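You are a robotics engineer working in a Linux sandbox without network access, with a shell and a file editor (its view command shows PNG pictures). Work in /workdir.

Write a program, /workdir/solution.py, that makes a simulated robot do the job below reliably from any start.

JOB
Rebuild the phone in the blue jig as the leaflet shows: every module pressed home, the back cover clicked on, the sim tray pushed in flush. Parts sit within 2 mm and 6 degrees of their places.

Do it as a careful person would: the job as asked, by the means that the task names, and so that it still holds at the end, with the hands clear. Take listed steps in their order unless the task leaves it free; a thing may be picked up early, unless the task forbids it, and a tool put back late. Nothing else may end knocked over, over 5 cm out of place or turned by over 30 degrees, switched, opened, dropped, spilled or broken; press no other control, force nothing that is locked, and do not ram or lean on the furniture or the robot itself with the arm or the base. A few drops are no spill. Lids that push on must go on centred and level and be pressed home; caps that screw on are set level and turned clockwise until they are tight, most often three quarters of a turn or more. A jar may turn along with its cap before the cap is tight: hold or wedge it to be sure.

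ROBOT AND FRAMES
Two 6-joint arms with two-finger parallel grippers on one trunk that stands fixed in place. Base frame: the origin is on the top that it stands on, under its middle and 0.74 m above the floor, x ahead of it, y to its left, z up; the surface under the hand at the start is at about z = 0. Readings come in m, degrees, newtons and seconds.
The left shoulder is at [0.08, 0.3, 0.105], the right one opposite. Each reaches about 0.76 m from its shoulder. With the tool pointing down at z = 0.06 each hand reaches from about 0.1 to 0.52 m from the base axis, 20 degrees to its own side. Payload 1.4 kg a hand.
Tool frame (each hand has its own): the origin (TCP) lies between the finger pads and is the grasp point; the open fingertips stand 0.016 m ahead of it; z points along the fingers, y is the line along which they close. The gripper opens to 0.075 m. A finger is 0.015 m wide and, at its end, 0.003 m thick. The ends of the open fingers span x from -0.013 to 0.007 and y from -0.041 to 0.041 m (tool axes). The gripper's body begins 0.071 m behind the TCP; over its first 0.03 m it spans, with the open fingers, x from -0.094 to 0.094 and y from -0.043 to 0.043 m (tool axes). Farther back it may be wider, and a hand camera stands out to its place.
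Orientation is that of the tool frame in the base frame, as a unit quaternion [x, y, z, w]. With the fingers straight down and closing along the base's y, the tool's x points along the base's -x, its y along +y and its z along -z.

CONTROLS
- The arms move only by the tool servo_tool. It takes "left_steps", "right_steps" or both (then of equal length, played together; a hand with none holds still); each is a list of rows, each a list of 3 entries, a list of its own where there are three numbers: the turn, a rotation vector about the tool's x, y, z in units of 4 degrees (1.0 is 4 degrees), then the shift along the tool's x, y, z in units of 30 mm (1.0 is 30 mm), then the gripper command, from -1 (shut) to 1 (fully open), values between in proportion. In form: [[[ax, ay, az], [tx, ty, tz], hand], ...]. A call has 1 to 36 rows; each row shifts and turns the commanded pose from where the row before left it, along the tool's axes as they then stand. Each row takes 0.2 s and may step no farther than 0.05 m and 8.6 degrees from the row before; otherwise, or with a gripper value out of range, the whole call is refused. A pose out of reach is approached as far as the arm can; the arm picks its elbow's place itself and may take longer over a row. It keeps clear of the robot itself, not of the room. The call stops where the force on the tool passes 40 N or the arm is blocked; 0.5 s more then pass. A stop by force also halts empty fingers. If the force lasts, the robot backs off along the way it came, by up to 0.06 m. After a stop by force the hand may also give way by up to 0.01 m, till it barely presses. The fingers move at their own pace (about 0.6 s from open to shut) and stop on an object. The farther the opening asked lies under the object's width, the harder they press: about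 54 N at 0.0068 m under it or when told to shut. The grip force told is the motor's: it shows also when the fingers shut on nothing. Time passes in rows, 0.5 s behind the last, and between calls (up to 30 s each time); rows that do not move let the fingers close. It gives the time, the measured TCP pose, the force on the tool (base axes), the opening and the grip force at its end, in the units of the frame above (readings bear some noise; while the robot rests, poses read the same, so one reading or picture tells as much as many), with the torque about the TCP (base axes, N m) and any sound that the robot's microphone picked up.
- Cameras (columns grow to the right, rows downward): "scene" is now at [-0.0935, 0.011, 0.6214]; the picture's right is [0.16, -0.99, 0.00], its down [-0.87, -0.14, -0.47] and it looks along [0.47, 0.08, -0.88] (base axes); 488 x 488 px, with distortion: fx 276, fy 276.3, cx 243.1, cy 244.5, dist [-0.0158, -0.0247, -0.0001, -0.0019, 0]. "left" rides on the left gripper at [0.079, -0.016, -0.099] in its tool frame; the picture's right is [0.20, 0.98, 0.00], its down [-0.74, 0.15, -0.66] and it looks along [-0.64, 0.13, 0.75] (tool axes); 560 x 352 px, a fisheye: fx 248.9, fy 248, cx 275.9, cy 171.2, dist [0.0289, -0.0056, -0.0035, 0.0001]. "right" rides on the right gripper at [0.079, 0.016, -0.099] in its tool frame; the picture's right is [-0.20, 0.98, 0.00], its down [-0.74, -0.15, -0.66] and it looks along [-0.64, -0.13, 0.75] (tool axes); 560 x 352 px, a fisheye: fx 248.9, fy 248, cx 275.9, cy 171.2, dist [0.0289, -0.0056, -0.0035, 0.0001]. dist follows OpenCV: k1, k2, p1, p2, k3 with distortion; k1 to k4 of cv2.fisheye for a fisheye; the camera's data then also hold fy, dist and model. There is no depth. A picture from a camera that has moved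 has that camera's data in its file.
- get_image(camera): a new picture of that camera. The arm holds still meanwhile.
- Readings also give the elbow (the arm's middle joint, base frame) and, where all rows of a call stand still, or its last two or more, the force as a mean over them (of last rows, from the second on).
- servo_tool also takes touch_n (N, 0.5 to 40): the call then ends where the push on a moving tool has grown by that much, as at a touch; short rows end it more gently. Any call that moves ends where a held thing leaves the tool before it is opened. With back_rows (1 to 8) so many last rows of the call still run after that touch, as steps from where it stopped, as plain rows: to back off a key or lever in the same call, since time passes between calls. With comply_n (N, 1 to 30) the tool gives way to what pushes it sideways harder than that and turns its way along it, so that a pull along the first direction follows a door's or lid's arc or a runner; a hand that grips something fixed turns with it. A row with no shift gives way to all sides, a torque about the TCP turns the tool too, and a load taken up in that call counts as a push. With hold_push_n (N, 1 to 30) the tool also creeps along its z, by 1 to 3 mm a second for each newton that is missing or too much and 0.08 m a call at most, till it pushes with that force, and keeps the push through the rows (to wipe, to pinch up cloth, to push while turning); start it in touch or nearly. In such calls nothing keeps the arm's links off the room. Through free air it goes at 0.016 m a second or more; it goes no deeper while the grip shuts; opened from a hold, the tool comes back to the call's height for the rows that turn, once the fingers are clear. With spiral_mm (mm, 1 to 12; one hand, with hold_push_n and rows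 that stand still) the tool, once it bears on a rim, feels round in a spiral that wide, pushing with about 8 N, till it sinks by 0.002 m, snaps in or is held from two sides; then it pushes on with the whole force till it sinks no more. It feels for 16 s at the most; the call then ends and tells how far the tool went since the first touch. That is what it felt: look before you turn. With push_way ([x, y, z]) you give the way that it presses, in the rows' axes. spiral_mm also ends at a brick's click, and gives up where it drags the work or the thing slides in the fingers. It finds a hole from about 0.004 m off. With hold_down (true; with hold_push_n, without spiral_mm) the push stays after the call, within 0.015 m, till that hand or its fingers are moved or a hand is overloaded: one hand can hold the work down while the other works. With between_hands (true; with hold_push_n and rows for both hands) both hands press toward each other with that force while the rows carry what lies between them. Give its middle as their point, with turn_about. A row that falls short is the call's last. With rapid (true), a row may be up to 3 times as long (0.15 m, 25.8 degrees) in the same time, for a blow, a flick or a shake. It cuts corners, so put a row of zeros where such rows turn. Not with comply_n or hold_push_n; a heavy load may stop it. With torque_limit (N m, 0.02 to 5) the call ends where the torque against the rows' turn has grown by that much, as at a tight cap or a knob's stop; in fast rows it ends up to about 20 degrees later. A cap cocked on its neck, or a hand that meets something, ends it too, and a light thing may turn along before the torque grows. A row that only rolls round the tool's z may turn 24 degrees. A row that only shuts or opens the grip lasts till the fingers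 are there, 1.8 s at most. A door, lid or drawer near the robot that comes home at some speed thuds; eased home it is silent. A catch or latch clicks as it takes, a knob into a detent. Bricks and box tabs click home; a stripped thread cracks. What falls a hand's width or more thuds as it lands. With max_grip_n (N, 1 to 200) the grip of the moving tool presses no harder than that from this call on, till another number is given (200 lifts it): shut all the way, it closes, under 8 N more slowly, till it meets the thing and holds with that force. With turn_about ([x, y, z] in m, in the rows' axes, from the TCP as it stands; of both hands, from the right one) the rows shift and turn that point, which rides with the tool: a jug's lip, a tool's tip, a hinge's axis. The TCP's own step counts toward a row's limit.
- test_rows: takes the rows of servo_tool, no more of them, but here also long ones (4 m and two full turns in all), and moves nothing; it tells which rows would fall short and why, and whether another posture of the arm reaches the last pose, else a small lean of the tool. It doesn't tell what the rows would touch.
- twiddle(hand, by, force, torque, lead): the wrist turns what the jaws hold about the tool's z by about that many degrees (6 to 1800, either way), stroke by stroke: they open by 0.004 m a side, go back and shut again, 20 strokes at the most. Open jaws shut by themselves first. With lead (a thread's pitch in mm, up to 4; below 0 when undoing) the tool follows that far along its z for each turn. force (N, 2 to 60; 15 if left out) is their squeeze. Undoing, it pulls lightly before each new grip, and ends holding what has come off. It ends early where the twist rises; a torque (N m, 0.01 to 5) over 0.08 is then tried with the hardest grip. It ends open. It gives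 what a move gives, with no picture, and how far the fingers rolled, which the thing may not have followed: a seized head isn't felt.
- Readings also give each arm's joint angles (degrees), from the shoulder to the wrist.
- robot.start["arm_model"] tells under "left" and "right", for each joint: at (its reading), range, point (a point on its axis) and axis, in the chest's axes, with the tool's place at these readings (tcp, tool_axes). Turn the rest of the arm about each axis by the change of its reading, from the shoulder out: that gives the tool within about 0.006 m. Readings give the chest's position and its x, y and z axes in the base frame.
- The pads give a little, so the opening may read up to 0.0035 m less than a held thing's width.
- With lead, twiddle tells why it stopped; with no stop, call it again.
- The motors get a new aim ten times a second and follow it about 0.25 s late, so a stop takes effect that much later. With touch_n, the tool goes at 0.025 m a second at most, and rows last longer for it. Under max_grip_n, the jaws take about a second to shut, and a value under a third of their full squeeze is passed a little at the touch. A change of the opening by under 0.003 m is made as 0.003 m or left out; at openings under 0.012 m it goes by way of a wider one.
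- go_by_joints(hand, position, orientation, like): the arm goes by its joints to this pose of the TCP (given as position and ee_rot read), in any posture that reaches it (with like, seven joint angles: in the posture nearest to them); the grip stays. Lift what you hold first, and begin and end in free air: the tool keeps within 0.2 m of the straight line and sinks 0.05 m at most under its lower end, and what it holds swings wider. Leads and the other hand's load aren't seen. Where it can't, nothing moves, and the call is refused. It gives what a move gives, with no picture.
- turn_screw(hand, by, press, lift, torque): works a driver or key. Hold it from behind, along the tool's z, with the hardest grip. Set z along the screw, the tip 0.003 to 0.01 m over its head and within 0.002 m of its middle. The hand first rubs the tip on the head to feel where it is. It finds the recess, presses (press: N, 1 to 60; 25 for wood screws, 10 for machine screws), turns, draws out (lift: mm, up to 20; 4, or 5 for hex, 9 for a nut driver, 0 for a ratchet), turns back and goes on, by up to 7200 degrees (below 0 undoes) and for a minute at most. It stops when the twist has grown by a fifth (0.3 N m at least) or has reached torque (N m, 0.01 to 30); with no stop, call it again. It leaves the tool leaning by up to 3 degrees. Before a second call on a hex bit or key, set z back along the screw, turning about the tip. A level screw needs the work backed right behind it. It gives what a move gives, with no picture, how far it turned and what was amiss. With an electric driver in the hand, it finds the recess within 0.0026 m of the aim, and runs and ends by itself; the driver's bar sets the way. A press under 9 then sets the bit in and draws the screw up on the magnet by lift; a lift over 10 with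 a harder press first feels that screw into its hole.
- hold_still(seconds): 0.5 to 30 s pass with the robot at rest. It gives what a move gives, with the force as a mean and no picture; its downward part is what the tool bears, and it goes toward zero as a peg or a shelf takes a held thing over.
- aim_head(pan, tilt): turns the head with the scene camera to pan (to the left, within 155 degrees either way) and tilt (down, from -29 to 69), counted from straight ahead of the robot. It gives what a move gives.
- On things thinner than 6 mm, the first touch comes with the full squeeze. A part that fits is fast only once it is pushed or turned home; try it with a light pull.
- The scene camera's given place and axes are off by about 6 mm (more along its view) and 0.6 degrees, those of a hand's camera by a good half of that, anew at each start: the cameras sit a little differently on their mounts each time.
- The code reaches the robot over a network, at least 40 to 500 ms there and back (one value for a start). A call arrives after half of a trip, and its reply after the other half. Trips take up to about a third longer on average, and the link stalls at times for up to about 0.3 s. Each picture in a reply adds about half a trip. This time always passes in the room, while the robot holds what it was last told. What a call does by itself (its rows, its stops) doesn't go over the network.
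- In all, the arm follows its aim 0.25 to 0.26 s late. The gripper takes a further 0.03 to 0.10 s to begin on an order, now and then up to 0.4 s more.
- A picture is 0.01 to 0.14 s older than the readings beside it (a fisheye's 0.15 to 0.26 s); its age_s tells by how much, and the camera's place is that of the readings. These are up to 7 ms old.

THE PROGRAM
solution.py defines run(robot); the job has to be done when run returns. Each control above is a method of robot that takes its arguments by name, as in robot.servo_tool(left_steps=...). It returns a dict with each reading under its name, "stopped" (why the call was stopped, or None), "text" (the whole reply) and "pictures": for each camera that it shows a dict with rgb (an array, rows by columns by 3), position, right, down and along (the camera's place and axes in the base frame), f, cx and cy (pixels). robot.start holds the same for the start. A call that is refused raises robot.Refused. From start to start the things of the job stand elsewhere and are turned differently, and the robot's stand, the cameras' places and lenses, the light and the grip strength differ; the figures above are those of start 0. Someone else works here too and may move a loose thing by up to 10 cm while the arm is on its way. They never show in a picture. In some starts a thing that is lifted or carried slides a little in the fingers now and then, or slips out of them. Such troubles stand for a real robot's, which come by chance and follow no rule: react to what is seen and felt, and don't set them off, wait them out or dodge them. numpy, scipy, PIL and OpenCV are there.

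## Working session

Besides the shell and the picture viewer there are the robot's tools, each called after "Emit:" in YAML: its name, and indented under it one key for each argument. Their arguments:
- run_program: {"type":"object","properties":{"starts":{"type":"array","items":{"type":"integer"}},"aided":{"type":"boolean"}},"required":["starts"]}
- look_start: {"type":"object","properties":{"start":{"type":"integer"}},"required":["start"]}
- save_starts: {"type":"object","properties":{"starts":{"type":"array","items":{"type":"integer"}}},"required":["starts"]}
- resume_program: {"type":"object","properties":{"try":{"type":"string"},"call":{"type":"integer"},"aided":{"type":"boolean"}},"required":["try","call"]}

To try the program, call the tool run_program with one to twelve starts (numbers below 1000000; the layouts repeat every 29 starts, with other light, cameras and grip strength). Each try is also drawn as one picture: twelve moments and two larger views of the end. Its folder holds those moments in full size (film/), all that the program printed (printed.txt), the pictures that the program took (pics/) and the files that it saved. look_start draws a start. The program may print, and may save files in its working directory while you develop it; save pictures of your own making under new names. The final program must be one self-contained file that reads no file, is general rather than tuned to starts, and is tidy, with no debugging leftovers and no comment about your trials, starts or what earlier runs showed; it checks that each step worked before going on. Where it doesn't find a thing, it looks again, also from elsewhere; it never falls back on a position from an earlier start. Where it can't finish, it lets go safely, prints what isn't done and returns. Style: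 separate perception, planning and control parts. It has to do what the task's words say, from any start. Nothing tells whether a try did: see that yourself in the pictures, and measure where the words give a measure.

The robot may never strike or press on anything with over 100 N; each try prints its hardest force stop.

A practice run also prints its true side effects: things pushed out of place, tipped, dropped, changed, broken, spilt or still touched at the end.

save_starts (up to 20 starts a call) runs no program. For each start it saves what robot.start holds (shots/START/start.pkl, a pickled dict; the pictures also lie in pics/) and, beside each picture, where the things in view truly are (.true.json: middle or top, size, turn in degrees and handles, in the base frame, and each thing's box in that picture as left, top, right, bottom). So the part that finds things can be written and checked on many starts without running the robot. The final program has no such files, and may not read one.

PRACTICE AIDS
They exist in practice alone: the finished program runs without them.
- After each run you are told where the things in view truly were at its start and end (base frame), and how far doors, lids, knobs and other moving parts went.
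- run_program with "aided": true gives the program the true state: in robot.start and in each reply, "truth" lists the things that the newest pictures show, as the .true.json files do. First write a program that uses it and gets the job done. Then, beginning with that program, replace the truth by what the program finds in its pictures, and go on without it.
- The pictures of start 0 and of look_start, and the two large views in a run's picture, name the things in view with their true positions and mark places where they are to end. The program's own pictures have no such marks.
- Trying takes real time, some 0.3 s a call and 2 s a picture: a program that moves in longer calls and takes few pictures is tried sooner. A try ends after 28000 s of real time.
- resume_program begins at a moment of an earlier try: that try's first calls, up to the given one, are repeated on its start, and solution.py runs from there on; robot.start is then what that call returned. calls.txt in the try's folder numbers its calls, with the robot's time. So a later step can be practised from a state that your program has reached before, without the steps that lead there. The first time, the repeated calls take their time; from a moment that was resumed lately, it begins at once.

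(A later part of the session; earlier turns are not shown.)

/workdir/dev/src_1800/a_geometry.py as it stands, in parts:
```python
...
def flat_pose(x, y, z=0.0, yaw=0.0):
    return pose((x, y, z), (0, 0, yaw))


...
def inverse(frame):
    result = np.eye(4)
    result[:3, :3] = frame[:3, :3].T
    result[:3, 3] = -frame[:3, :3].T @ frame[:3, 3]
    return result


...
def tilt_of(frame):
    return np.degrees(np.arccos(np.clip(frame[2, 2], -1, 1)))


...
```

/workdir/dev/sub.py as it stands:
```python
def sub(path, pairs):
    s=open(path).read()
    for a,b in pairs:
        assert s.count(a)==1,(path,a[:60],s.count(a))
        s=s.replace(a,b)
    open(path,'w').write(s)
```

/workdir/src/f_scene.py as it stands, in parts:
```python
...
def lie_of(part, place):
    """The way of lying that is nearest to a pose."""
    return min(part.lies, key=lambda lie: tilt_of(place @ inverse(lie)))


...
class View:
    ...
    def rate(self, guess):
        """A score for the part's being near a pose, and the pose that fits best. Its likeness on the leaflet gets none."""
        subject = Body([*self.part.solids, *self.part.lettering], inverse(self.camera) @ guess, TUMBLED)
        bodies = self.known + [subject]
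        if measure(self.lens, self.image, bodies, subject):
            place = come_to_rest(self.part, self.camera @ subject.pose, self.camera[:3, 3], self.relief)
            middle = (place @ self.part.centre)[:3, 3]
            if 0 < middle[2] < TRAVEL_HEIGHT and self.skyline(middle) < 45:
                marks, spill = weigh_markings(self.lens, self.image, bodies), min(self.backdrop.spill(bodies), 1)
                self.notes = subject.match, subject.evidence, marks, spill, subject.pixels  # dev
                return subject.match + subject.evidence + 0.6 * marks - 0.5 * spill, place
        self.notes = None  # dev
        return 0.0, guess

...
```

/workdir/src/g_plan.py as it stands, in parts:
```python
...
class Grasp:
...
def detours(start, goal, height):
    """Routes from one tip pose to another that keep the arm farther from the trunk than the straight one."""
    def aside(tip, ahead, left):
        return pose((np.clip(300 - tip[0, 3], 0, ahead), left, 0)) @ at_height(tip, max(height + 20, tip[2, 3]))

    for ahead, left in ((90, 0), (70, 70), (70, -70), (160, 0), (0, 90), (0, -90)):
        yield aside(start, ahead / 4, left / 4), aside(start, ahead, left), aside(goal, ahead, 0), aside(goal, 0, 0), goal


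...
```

```bash
cd /workdir && grep -n "symmetry=" src/b_models.py | cut -c1-140; PYTHONPATH=dev python - <<'E'
from sub import sub
sub('src/f_scene.py', [('''    return min(part.lies, key=lambda lie: tilt_of(place @ inverse(lie)))
''','''    lies = [lie @ flat_pose(0, 0, 0, turn) for lie in part.lies for turn in np.arange(0, 360, part.symmetry)]
    return min(lies, key=lambda lie: tilt_of(place @ inverse(lie)))
''')])
sub('src/f_scene.py', [('''        """A score for the part's being near a pose, and the pose that fits best. Its likeness on the leaflet gets none."""''','''        """A score for the part's being near a pose, and the pose that fits best. Its likeness on the leaflet gets 0."""''')])
sub('src/g_plan.py', [('''        yield aside(start, ahead / 4, left / 4), aside(start, ahead, left), aside(goal, ahead, 0), aside(goal, 0, 0), goal
''','''        yield (aside(start, ahead / 4, left / 4), aside(start, ahead, left),
               aside(goal, ahead, 0), aside(goal, 0, 0), goal)
''')])
E
./build.sh exp15; cat dev/resume.txt
```

```text
152:    "board rest", (60.1, -40.1, 10.4, 7.4, 16), (15, 37.3, 29.5), both_ways(17, 13, 0), symmetry=180, hollow=2)
155:    "board rest", (-55, -28.2, 17.2, 14.5, 16), (-10, 29.3, 29.5), both_ways(26, 22, 0), symmetry=180, hollow=2)
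159:    snaps=False, push=15, symmetry=180)
162:    "board rest", (60.2, 36, 7.7, 7.9, 14), (1.9, 55.1, 25.1), both_ways(11.5, 11.5, 2.3), symmetry=90)
165:    "board rest", (18, 36, 8.6, 8.3, 14), (18.6, 55.1, 24.6), both_ways(12.5, 12.5, 2.3), symmetry=90)
169:    snaps=False, push=7, symmetry=0.1)
172:    "module rest", (14.1, -42.1, 17.8, 7.7, 14), (-14, -43.7, 25.4), both_ways(25.7, 12, 3.2), symmetry=180)
182:    [Grip(ACROSS_X, (0, y, -0.5), 8.4) for y in (0, -18, 18, -32, 32)], symmetry=180)
050_start277 418 small small
```

Emit:
resume_program:
  try: "050_start277"
  call: 418
  aided: true

```text
start 277: the program ran to its end; ended at 810 s after 80 calls; force stops 0; side effects: none; picture: runs/053_start277/film.png
truly, at the start (base frame, m): earpiece middle [0.296, 0.277, 0.017], turned -101.0 degrees; phone battery middle [0.152, -0.062, 0.017], turned -99.0 degrees; loaded sim tray middle [0.234, 0.262, 0.015], turned -101.0 degrees; main board middle [0.199, 0.328, 0.016], turned -101.0 degrees; shield plate middle [0.178, 0.273, 0.015], turned -101.0 degrees; radio shield middle [0.289, 0.239, 0.015], turned -101.0 degrees; large camera middle [0.262, 0.322, 0.018], turned -101.0 degrees; small camera middle [0.303, 0.314, 0.018], turned -101.0 degrees; port board middle [0.143, -0.128, 0.016], turned -99.0 degrees; loudspeaker middle [0.201, -0.137, 0.017], turned -99.0 degrees; link strip middle [0.254, -0.099, 0.017], turned -99.0 degrees; back cover middle [0.112, 0.115, 0.004], turned 171.0 degrees; thumb nut middle [0.428, 0.44, 0.015], turned 90.0 degrees; thumb nut middle [0.368, 0.44, 0.015], turned 90.0 degrees; phone leaflet middle [0.522, 0.167, 0.133], turned -101.0 degrees; beeper middle [0.312, 0.444, 0.014],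 turned -90.0 degrees
truly, at the end (base frame, m): earpiece middle [0.251, 0.125, 0.028], turned -90.0 degrees; vibration motor middle [0.208, -0.098, 0.017], turned -99.0 degrees; phone battery middle [0.153, -0.063, 0.017], turned -99.0 degrees; loaded sim tray middle [0.234, 0.262, 0.015], turned -101.0 degrees; main board middle [0.268, 0.099, 0.029], turned -90.0 degrees; shield plate middle [0.258, 0.099, 0.031], turned -90.0 degrees; radio shield middle [0.283, 0.107, 0.031], turned -90.0 degrees; large camera middle [0.262, 0.322, 0.018], turned -101.0 degrees; small camera middle [0.27, 0.125, 0.028], turned 91.0 degrees; port board middle [0.268, 0.013, 0.027], turned -90.0 degrees; loudspeaker middle [0.201, -0.137, 0.017], turned -99.0 degrees; link strip middle [0.254, -0.099, 0.017], turned -99.0 degrees; back cover middle [0.112, 0.115, 0.004], turned 171.0 degrees; board rest middle [0.237, 0.29, 0.008], turned -101.0 degrees; socket clamp middle [0.222, 0.458, 0.016], turned -90.0 degrees; coin battery middle [0.282, 0.444, 0.016], turned -90.0 degrees
```

```bash
cd /workdir && PYTHONPATH=dev python - <<'E'
from sub import sub
sub('src/f_scene.py', [('''    lies = [lie @ flat_pose(0, 0, 0, turn) for lie in part.lies for turn in np.arange(0, 360, part.symmetry)]
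    return min(lies, key=lambda lie: tilt_of(place @ inverse(lie)))
''','''    turns = [flat_pose(0, 0, 0, turn) for turn in np.arange(0, 360, max(part.symmetry, 30))]
    return min((lie @ turn for lie, turn in product(part.lies, turns)), key=lambda lie: tilt_of(place @ inverse(lie)))
''')])
E
rm -f dev/resume.txt; grep -E "TROUBLE|DRAG|TURN|NOTE small|RESULT" runs/053_start277/log.txt | cut -c1-170; ./build.sh; cat dev/tidy.py; python dev/tidy.py; awk 'length>120' solution.py; wc -l solution.py
```

```text
DRAG [ 0. 30.  0.] [297.   146.53  13.67] [-1.  0. -0.]
NOTE small camera jig [298. 161.   7.] 42 tilt 24 TRUE (array([281., 164.,   8.]), -134.0, 37, array([-1., 16.]))
RESULT small camera (array([270., 125.,  28.]), -179.0, 0, array([25., 32.])) (array([268.,  70.,  26.]), 0.0, 0, array([22., 30.]))
import ast,re,collections
src=open('/workdir/solution.py').read(); tree=ast.parse(src)
names=collections.Counter(re.findall(r'[A-Za-z_][A-Za-z_0-9]*',src))
loads=collections.Counter()
for n in ast.walk(tree):
    if isinstance(n,ast.Name) and isinstance(n.ctx,ast.Load): loads[n.id]+=1
    if isinstance(n,ast.Attribute) and isinstance(n.ctx,ast.Load): loads[n.attr]+=1
defs=set()
for n in ast.walk(tree):
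    if isinstance(n,(ast.FunctionDef,ast.ClassDef)): defs.add(n.name)
    if isinstance(n,ast.alias): defs.add((n.asname or n.name))
    if isinstance(n,ast.Name) and isinstance(n.ctx,ast.Store): defs.add(n.id)
    if isinstance(n,ast.Attribute) and isinstance(n.ctx,ast.Store): defs.add(n.attr)
print('never read:',sorted(d for d in defs if not loads[d] and not d.startswith('_')))
for f in ast.walk(tree):
    if isinstance(f,ast.FunctionDef):
        used={n.id for n in ast.walk(f) if isinstance(n,ast.Name) and isinstance(n.ctx,ast.Load)}
        st={n.id for n in ast.walk(f) if isinstance(n,ast.Name) and isinstance(n.ctx,ast.Store)}|{a.arg for a in f.args.args}
        if st-used-{'_','self'}: print(' unused in',f.name,st-used-{'_','self'})
L=src.split('\n'); print(len(L),'lines; >120:',sum(len(l)>120 for l in L),'>130:',sum(len(l)>130 for l in L))
print('log/dev left:',[i for i,l in enumerate(L,1) if re.search(r'\blog\(|true_of|# dev|truth',l) and 'np.log' not in l])
print('no docstring:',[f.name for f in ast.walk(tree) if isinstance(f,(ast.FunctionDef,ast.ClassDef)) and not ast.get_docstring(f) and f.end_lineno-f.lineno>8])
never read: ['run']
2399 lines; >120: 0 >130: 0
log/dev left: []
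no docstring: ['run', '__post_init__', '__init__', '__init__', '__init__', '_fit_colours', '__init__', '__init__', '__init__']
2398 solution.py
```

```bash
cd /workdir && cat src/b_models.py src/d_search.py
```

```text
# ----------------------------------------------------------------------------
# Models of the things. Each has its origin in the middle of its underside and,
# once built in, its axes along the jig's: y toward the phone's camera end.
# ----------------------------------------------------------------------------

COLOURS = {
    "table": (185, 150, 100), "finger": (62, 60, 58), "blue": (55, 125, 215), "pad": (62, 62, 62),
    "screw": (205, 205, 205), "case": (165, 165, 165), "deck": (150, 152, 156), "rib": (62, 62, 64),
    "slot": (15, 15, 15), "pink": (200, 155, 170), "post": (170, 130, 140), "green": (40, 125, 70),
    "navy": (70, 95, 170), "chip": (65, 65, 68), "die": (100, 100, 108), "gold": (220, 175, 60),
    "steel": (200, 200, 202), "copper": (215, 125, 65), "white": (225, 225, 215), "black": (55, 55, 55),
    "red": (190, 55, 50), "glass": (50, 52, 65), "yellow": (240, 200, 60), "orange": (230, 140, 40),
    "teal": (65, 165, 160), "ink": (150, 150, 146),
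}

POST_TOP = 14.0
DECK = 28.0
RIM = 30.0
POCKETS = [  # middle, size and floor
    (-5.5, -12.3, 43.5, 47.9, 25.4), (0, -57.1, 54.2, 12.1, 25.4), (-14, -43.7, 26.3, 12.7, 25.4),
    (6.4, -43.7, 12.7, 12.7, 25.5), (18.6, 55.1, 14.7, 14.4, 24.6), (1.9, 55.1, 13.4, 13.3, 25.1),
    (-16.6, 55, 18.2, 11.2, 25.2)]


def jig_solids():
    """The jig with the open phone frame in it."""
    solids = [box(0, 0, 83.5, 180.2, 0, 5.7, "blue"), box(0, 0, 51.9, 144.5, 5.7, 22, "pad")]
    for a in (1, -1):
        solids.append(span(-16, 16, 66.6 * a, 72.2 * a, 5.7, 26.9, "blue"))
        for b in (1, -1):
            solids += [disc(34.2 * a, 82.4 * b, 5.6, 5.7, 7.5, "screw"),
                       span(30.6 * a, 36.1 * a, 44.2 * b, 58.2 * b, 5.7, 26.9, "blue")]
    outer, inner = rounded(56.75, 128.75, 3.75, 3), rounded(55, 127, 2.85, 3)
    solids += [box(0, 0, 60, 132, 22.4, DECK - 0.07, "case", 5.4), prism(inner, 26, DECK, "deck")]
    for x, y, size_x, size_y, _ in POCKETS:
        low, high = rounded(size_x, size_y, 0) + (x, y), rounded(size_x + 2.15, size_y + 2.15, 0) + (x, y)
        solids.append(Solid([(*p, DECK - 0.7) for p in low] + [(*p, DECK + 0.02) for p in high], "rib", "deck"))
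    for x, y, size_x, size_y, floor in POCKETS:
        solids.append(Solid(box(x, y, size_x, size_y, floor, DECK - 0.68, "rib").points, "rib", "deck"))
    solids += ring(outer, inner, 25, RIM, "rib")
    solids += [box(0, y, 55.2, 1.24, 27, 29.05, "rib") for y in (46.35, 12.2)]
    return solids + [span(-30.03, -29, 20.7, 37.5, 25.2, 27.15, "slot")]


def finger_solids(opening, margin=0.0):
    """Both fingers in the tip's axes: the tool's, moved to the middle of the fingertips' edge."""
    sections = [(-0.8, -6, 6, -0.14, 2.7), (-27.3, -30.7, 5.7, 0.83, 7.66), (-67.7, -56.7, 6, 3.3, 24.4)]
    corners = [[(x, 0.5065 * opening + y, z + margin) for x in (back - margin, front + margin)
                for y in (inner - margin, outer + margin)] for z, back, front, inner, outer in sections]
    return [Solid(np.array(lower + upper) * (1, side, 1), "finger")
            for side in (1, -1) for lower, upper in zip(corners, corners[1:])]


TIP_IN_TOOL = pose((-0.8, 0, 16.5))
TIP_LENGTH = 12.0
WIDEST = 75.0
PALM = [span(-30, 9, -80, 80, -96, -62, "finger")]
GRIPPER_BODY = np.array([*product((-94, -47, 47, 94), (-43, 0, 43), (-87.5, -117.5)),
                         *product((-94, -57), (-43, 0, 43), (-68,)), *product((-44,), (-25, 25), (-47,)),
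                         *product((-10,), (-85, 85), (-70,)), *product((-50, 50), (-45, 45), (-160, -210))])


def hand_outline(opening):
    return np.vstack([GRIPPER_BODY, *(solid.points for solid in finger_solids(opening))])


@dataclass
class Grip:
    """A way to hold a part: the hand's yaws, the place of the fingertips' middle,
    the part's width there, and the pitches that the hand may have, best first."""
    yaws: tuple
    point: tuple
    width: float
    pitches: tuple = (0, 5, -5, 10, -10, 15, -15, 20, -20)


ACROSS_X, ACROSS_Y = (90, -90), (0, 180)


@dataclass(eq=False)
class Part:
    """`grips` are listed best first. `post` is its stand's place and size on its rest.
    It takes a `push` of so many newtons at most, looks the same after a turn by `symmetry`,
    and its underside is `hollow` so deep. Its `lettering` only serves to tell its faces apart.
    `lies` are the poses in which it can lie on a level top: face up, face down, and on its sides."""
    name: str
    solids: list
    rest: str
    post: tuple
    seat: tuple
    grips: list
    snaps: bool = True
    push: float = 33.0
    symmetry: float = 360.0
    hollow: float = 0.0
    lettering: tuple = ()

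    def __post_init__(self):
        self.size = np.ptp(np.vstack([solid.points for solid in self.solids]), axis=0)
        self.top = self.height((0, 0))
        self.pushes = np.outer(np.arange(self.push, 6, -6)[::-1], (0, 0, -1))
        half = self.size[:2] / 2 - 0.6
        grid = np.stack(np.meshgrid(*[np.linspace(-end, end, 2 + int(end)) for end in half]), -1).reshape(-1, 2)
        tops = surface(self.solids, grid)
        sole = self.hollow * (abs(grid) < half - 0.1).all(1)
        self.skin = np.vstack([np.c_[grid, sole][tops > 0], np.c_[grid, tops][tops > 0]])
        self.centre = pose((0, 0, self.size[2] / 2))
        sides = [(90, 0, 0), (0, 90, 0), (-90, 0, 0), (0, -90, 0)][:int(np.ceil(self.symmetry / 90))]
        self.lies = []
        for turn in [(0, 0, 0), (180, 0, 0)] + sides:
            height = abs(pose(turn=turn)[2, :3]) @ self.size
            if height < 7 * self.size[2]:
                self.lies.append(pose((0, 0, height / 2), turn) @ inverse(self.centre))

    def height(self, place):
        return surface(self.solids, np.array([place[:2]], float))[0]


def both_ways(size_x, size_y, z):
    return [Grip(ACROSS_Y, (0, 0, z), size_y), Grip(ACROSS_X, (0, 0, z), size_x)]


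def shield_solids(size_x, size_y, height, colour, holes):
    inside = Solid(box(0, 0, size_x - 1.6, size_y - 1.6, -0.02, 2, colour).points, colour, colour)
    return [box(0, 0, size_x, size_y, 0, height, colour, 1.5), inside] + [
        box(*hole, 1.1, 1.1, 2.2, height + 0.03, "black") for hole in holes]


def camera_solids(side, barrel, glass, colour):
    return [box(0, 0, side, side, 0, 5.1, "steel"),
            disc(0, 0, barrel, 1, 7.8, colour), disc(0, 0, glass, 1, 7.9, "glass")]


PORT_BOARD = Part(
    "port board",
    [box(0, 0, 53.7, 11.5, 0, 1.35, "navy"), box(22.3, 2.2, 7.6, 6.3, 0.5, 2.3, "gold"),
     box(11, 0, 6, 7.9, 0.5, 4.3, "chip"), box(0, -1.5, 8.4, 7.4, 0.5, 4.2, "steel"),
     box(-17.1, 0, 11.9, 7.9, 0.5, 4.3, "chip")],
    "module rest", (-45.1, -42.1, 34.6, 7.6, 14), (0, -57.1, 25.4),
    [Grip(ACROSS_Y, (0, 0, -1.4), 11.5), Grip(ACROSS_Y, (-17.1, 0, 2), 7.9), Grip(ACROSS_Y, (13, 0, 2), 7.9)])
MAIN_BOARD = Part(
    "main board",
    [box(0, 0, 53.7, 32.1, 0, 1.6, "green"), box(-10, 0, 23, 19, 1, 3.65, "chip"),
     box(-10, 0, 12.1, 12.2, 1, 3.75, "die"), box(15, 8, 13.8, 9.9, 1, 3.55, "chip"),
     box(22.3, -11.2, 6.6, 6, 1, 1.9, "gold")],
    "board rest", (-45, 30, 39.5, 20.5, 14.3), (0, 29.3, DECK),
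    both_ways(53.7, 32, -1.2) + [Grip(ACROSS_Y, (-10, 0, 1.6), 19)])
RADIO_SHIELD = Part(
    "radio shield", shield_solids(16.8, 12.9, 2.8, "copper", [(-4, 0), (4, 0)]),
    "board rest", (60.1, -40.1, 10.4, 7.4, 16), (15, 37.3, 29.5), both_ways(17, 13, 0), symmetry=180, hollow=2)
SHIELD_PLATE = Part(
    "shield plate", shield_solids(26.1, 22.1, 3, "steel", product((-8, 0, 8), (-6, 6))),
    "board rest", (-55, -28.2, 17.2, 14.5, 16), (-10, 29.3, 29.5), both_ways(26, 22, 0), symmetry=180, hollow=2)
EARPIECE = Part(
    "earpiece", [box(0, 0, 17.1, 9.9, 0, 6, "white", 0.8), box(0, 0, 12.8, 4.8, 1, 6.05, "chip")],
    "board rest", (60.2, -2.1, 11.4, 7.2, 14), (-16.6, 55, 25.4), both_ways(17, 10, 3),
    snaps=False, push=15, symmetry=180)
SMALL_CAMERA = Part(
    "small camera", camera_solids(11.5, 10.1, 5.75, "red"),
    "board rest", (60.2, 36, 7.7, 7.9, 14), (1.9, 55.1, 25.1), both_ways(11.5, 11.5, 2.3), symmetry=90)
LARGE_CAMERA = Part(
    "large camera", camera_solids(12.5, 10.9, 6.7, "black"),
    "board rest", (18, 36, 8.6, 8.3, 14), (18.6, 55.1, 24.6), both_ways(12.5, 12.5, 2.3), symmetry=90)
MOTOR = Part(
    "vibration motor", [disc(0, 0, 11.3, 0, 5.7, "gold"), disc(0, 0, 7, 1, 5.8, "chip")],
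    "module rest", (14.1, -2, 7.6, 7.5, 14), (6.7, -43.7, 25.3), both_ways(11.3, 11.3, 2.7),
    snaps=False, push=7, symmetry=0.1)
LOUDSPEAKER = Part(
    "loudspeaker", [box(0, 0, 25.7, 11.9, 0, 6.4, "black", 1), box(0, 0, 18.3, 8.3, 1, 6.5, "steel")],
    "module rest", (14.1, -42.1, 17.8, 7.7, 14), (-14, -43.7, 25.4), both_ways(25.7, 12, 3.2), symmetry=180)
BATTERY = Part(
    "battery", [box(0, 0, 42.5, 47.2, 0, 5.95, "chip"), span(-21.2, 21.2, 17.4, 23.65, 5, 6, "yellow")],
    "module rest", (-46.1, 24.2, 28, 33, 14), (-5.5, -12.3, 25.4), both_ways(42.5, 47, 2.8)[::-1],
    snaps=False, push=15, lettering=(box(13.3, -2.6, 5.2, 32, 5, 6, "ink"),
                                     *(box(x, -1.3, 1.7, 30.5, 5, 6, "ink") for x in np.linspace(-14.3, 5, 7))))
LINK_STRIP = Part(
    "link strip",
    [box(0, 0, 8.4, 76, 0, 2.25, "orange")] + [box(0, y, 7.9, 7.7, 2.25, 4.6, "steel") for y in (-34.2, 34.2)],
    "module rest", (60.3, 4, 5.4, 47.4, 14), (22.3, -18, 28.1),
    [Grip(ACROSS_X, (0, y, -0.5), 8.4) for y in (0, -18, 18, -32, 32)], symmetry=180)
BACK_COVER = Part(
    "back cover",
    [box(0, 0, 59.5, 132, 0, 7.6, "teal", 5.7), box(10.6, 54.7, 33.8, 18.2, 1, 7.7, "black", 4.7),
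     disc(18.9, 54.7, 12.1, 1, 7.8, "steel"), disc(2.5, 54.7, 10.8, 1, 7.8, "steel"),
     disc(18.9, 54.7, 9.4, 1, 7.85, "glass"), disc(2.5, 54.7, 8.35, 1, 7.85, "glass")],
    None, None, (0, 0, DECK), [Grip(ACROSS_X, (0, y, 2.5), 60) for y in (0, -25, 25)], hollow=5)
SIM_TRAY = Part(
    "sim tray",
    [span(-12.6, 15.1, -8.05, 8.05, 0, 1.45, "steel"), span(-15.1, -12.6, -8, 8, 0, 1.75, "teal"),
     span(-8, 7.8, -5.5, 5.5, 0.5, 1.55, "white"), span(-2.8, 6.3, -3.85, 3.85, 0.5, 1.6, "gold")],
    "board rest", (2, -28.2, 19.8, 11.5, 14), (-15, 29.1, 25.1),
    [Grip((0,), (-10, 0, -3.2), 16, (30, 25, 35)), Grip((0,), (-12.5, 0, -2.4), 16, (20, 15)),
     Grip((0,), (-14.5, 0, -1.4), 16, (0, 5))], snaps=False)

LEAFLET_ORDER = [PORT_BOARD, MAIN_BOARD, RADIO_SHIELD, SHIELD_PLATE, EARPIECE, SMALL_CAMERA, LARGE_CAMERA,
                 LOUDSPEAKER, MOTOR, BATTERY, LINK_STRIP, BACK_COVER, SIM_TRAY]


def rest_solids(name):
    return [box(0, 0, 170, 120, 0, 6, "pink")] + [
        box(*part.post[:4], 6, part.post[4], "post") for part in LEAFLET_ORDER if part.rest == name]


FIXTURES = {"jig": jig_solids(), "board rest": rest_solids("board rest"), "module rest": rest_solids("module rest")}


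def camera_pose(picture):
    """Where a picture says that its camera was."""
    result = np.eye(4)
    result[:3, :3] = Rotation.from_matrix(np.c_[picture["right"], picture["down"], picture["along"]]).as_matrix()
    result[:3, 3] = np.multiply(picture["position"], 1000)
    return result


def top_view(lens, image, camera, area, height, cell):
    """The picture laid onto a level plane: rows run along y, columns along x."""
    x, y = np.meshgrid(np.arange(area[0], area[1], cell), np.arange(area[2], area[3], cell))
    points = carry(inverse(camera), np.stack([x, y, np.full(x.shape, height)], -1))
    pixels = lens.project(points).astype(np.float32)
    inside = cv2.remap(lens.usable.astype(np.uint8), pixels, None, cv2.INTER_NEAREST) * (points[..., 2] > 0)
    return cv2.remap(image, pixels, None, cv2.INTER_LINEAR, borderMode=cv2.BORDER_REPLICATE), inside > 0, pixels


def top_drawing(solids, cell):
    """A model seen from straight above, in the layout of `top_view`, and where it has features."""
    radius = max(np.linalg.norm(solid.points[:, :2], axis=1).max() for solid in solids)
    half, distance = int(radius / cell) + 6, 5000.0
    lens = Lens({"f": distance / cell, "fy": distance / cell, "cx": half, "cy": half, "dist": np.zeros(5),
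                 "model": "plain", "rgb": np.empty((2 * half + 1, 2 * half + 1))})
    drawing = Drawing(lens, [Body(solids, pose((0, 0, distance), (180, 0, 0)))], (slice(0, 2 * half + 1),) * 2)
    return drawing.paint()[::-1], grow(drawing.share([0])[::-1] > 0, 3)


def propose_places(lens, image, camera, solids, area, height, cell, count):
    """Likeliest places (x, y, yaw) of a model lying level in an area, best first."""
    drawn, outline = top_drawing(solids, cell)
    half = len(drawn) // 2
    wider = np.add(area, np.multiply([-1, 1, -1, 1], half * cell))
    seen, inside, _ = top_view(lens, image, camera, wider, height, cell)
    seen, drawn = texture(seen, 1, 6.0) * inside[..., None], texture(drawn, 1, 6.0) * outline[..., None]
    energy, own = (seen ** 2).sum(-1), (drawn ** 2).sum()
    yaws = np.linspace(-180, 180, 4 * max(6, half // 2), endpoint=False)
    scores = []
    for yaw in yaws:
        turn = cv2.getRotationMatrix2D((half, half), -yaw, 1)
        tile, shape = (cv2.warpAffine(layer, turn, outline.shape) for layer in (drawn, outline.astype(np.float32)))
        power = cv2.matchTemplate(energy, shape, cv2.TM_CCORR).clip(0)
        scores.append(cv2.matchTemplate(seen, tile, cv2.TM_CCORR) / np.sqrt(own * (power + 0.2 * own)))
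    scores, places, near = np.array(scores), [], max(2, half // 4)
    for _ in range(count):
        turn, row, column = np.unravel_index(scores.argmax(), scores.shape)
        places.append((area[0] + column * cell, area[2] + row * cell, yaws[turn], scores.max()))
        similar = abs(wrap(yaws - yaws[turn])) < 50
        scores[similar, max(row - near, 0):row + near, max(column - near, 0):column + near] = -1
    return places


def tones(colours):
    """Brightness and two hues, on a logarithmic scale."""
    return np.log(np.float32(colours) + 15) @ np.float32([[1 / 3, 1, 0.5], [1 / 3, -1, 0.5], [1 / 3, 0, -1]])


class Backdrop:
    """A picture set against a drawing of all that is known to be there. It tells
    for each pixel how much likelier it is to show a face of some other colour."""

    OWN_SPREAD = np.float32([0.14, 0.035, 0.04])
    OTHER_SPREAD = np.float32([0.2, 0.055, 0.07])
    SHADES = {True: (0.7, 1.0, 1.35), False: (0.3, 0.45, 0.7)}
    GLARES = (0, 25, 60, 130)
    CHANCE = 4.0

    def __init__(self, lens, image, bodies):
        whole = slice(0, lens.height), slice(0, lens.width)
        drawing = Drawing(lens, bodies, whole)
        self.lens, self.seen, self.known = lens, tones(image), {}
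        self.visible = visible_area(lens, drawing, bodies, whole, 2)
        self.nearness = drawing.nearness[::lens.FINE, ::lens.FINE]
        patch = np.where(self.visible, drawing.patch[::lens.FINE, ::lens.FINE], -1)
        gain = np.median(image[patch == 0], 0) / COLOURS["table"]
        usual = colours = drawing.colours * gain
        light = np.ones(patch.shape + (1,), np.float32)
        for _ in range(2):
            found = np.array([np.median(np.vstack([(image / light)[patch == index], *[colour] * 9]), 0)
                              for index, colour in enumerate(usual)])
            level = (found.sum(1, keepdims=True) / usual.sum(1, keepdims=True)).clip(0.5, 1.6)
            colours = found.clip(0.82 * level * usual, 1.22 * level * usual)
            drawn = soften(drawing.paint(colours), 0.9)
            apart = self.seen - tones(drawn * light)
            weight = self.visible * np.exp(-((apart / (0.5, 0.06, 0.06)) ** 2).sum(-1) / 2).astype(np.float32)
            light = light * np.exp(soften(weight * apart[..., 0], 20) / (soften(weight, 20) + 0.01))[..., None]
        self.light, expected = light * gain, tones(drawn * light)
        self.strange = np.float32((image + 20) * ((gain * COLOURS["table"] + 20) / (drawn + 20)) ** 0.7 - 20)
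        likeness = []
        for shift in product((-2, 0, 2), repeat=2):
            apart = self.seen - np.roll(expected, shift, (0, 1))
            apart[..., 0] /= np.where(apart[..., 0] < 0, 2, 1)
            likeness.append(self._density(apart, self.OWN_SPREAD))
        self.likeness = np.log(np.max(likeness, 0) + self.CHANCE)

    @staticmethod
    def _density(apart, spread):
        return np.exp(-np.square(apart / spread).sum(-1) / 2) / spread.prod() / 15.7

    def odds(self, colour, upward):
        """For each pixel, the log odds that it shows a face of this colour that looks up, or sideways."""
        if (colour, upward) not in self.known:
            looks = [((np.multiply(COLOURS[colour], shade) + glare) * self.light).clip(0, 255)
                     for shade in self.SHADES[upward] for glare in self.GLARES]
            density = np.mean([self._density(self.seen - tones(look), self.OTHER_SPREAD) for look in looks], 0)
            odds = np.log(density + self.CHANCE / 4) - self.likeness + 0.7
            self.known[colour, upward] = np.float32(self.visible * odds)
        return self.known[colour, upward]

    def salience(self, solids):
        return np.max([self.odds(solid.colour, upward) for solid in solids for upward in (True, False)], 0)

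    def spots(self, camera, part, area, count):
        """Pixels around which there is a blot of a part's colours and about its size, best first."""
        radius = np.sqrt(part.size[0] * part.size[1]) / 2
        seen, inside, pixels = top_view(self.lens, self.salience(part.solids).clip(0), camera, area, 15, radius / 4)
        blots = soften(seen * inside, 2.5) - 0.8 * soften(seen * inside, 7)
        peaks = np.argwhere((blots == cv2.dilate(blots, np.ones((7, 7), np.uint8))) & (blots > 0.03))
        return [pixels[tuple(peak)] for peak in sorted(peaks, key=lambda peak: -blots[tuple(peak)])[:count]]

    def guesses(self, camera, part, spot):
        """For each way of lying, the pose near a pixel that suits the picture best, with a score."""
        column, row = spot.round().astype(int).clip(3)
        ray = camera[:3, :3] @ self.lens.rays(spot)
        distance = 1 / max(self.nearness[row - 3:row + 4, column - 3:column + 4].max(), -ray[2] / camera[2, 3])
        extent = part.size.max() * self.lens.focal[0] / distance
        scale = max(1, int(extent / 22))
        lens, reach, maps = self.lens.reduced(scale), int(0.4 * extent / scale) + 2, {}
        found = []
        for lie in part.lies:
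            period = part.symmetry if abs(lie[2, 2]) > 0.5 else 360
            middle = camera[:3, 3] + ray * (distance + (lie @ part.centre)[2, 3] / ray[2])
            options = []
            for yaw in np.arange(0, period, 15):
                place = flat_pose(*middle, yaw) @ at_height(lie @ part.centre, 0) @ inverse(part.centre)
                bodies = [Body(part.solids, inverse(camera) @ place)]
                window = window_of(lens, bodies, 1)
                if min(side.stop - side.start for side in window) < 3:
                    continue
                drawing, scores = Drawing(lens, bodies, window, inverse(camera)[:3, 2]), 0
                for face in {key[1:3] for key in drawing.keys[1:]}:
                    if face not in maps:
                        odds = self.odds(*face)[:lens.height * scale, :lens.width * scale]
                        odds = cv2.resize(odds, (lens.width, lens.height), interpolation=cv2.INTER_AREA)
                        maps[face] = np.pad(odds, reach)
                    share = drawing.coarse(np.array([key[1:3] == face for key in drawing.keys])[drawing.patch])
                    area = maps[face][tuple(slice(side.start, side.stop + 2 * reach) for side in window)]
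                    scores = scores + cv2.matchTemplate(area, share, cv2.TM_CCORR)
                _, score, _, shift = cv2.minMaxLoc(np.float32(scores))
                other = camera[:3, :3] @ self.lens.rays(spot + (np.array(shift) - reach) * scale)
                options.append((score * (scale * distance / self.lens.focal[0]) ** 2,
                                pose((middle[2] - camera[2, 3]) * (other / other[2] - ray / ray[2])) @ place))
            found += sorted(options, key=lambda option: -option[0])[:1]
        return found

    def spill(self, bodies):
        """How much of the last body's main colour is around it: little for a thing, much for a patch of one."""
        window = window_of(self.lens, bodies[-1:], 8)
        inside = Drawing(self.lens, bodies, window).share([len(bodies) - 1]) > 0.2
        around = grow(inside, 5) & ~grow(inside, 2)
        return self.salience(bodies[-1].solids[:1])[window][around].clip(0).sum() / (around.sum() + 1)
```

```bash
cd /workdir && cp -r src dev/src_1826 && cp solution.py dev/final_1826.py && ls dev/resume.txt 2>/dev/null; grep -c "open(" solution.py
```

```text
0
```

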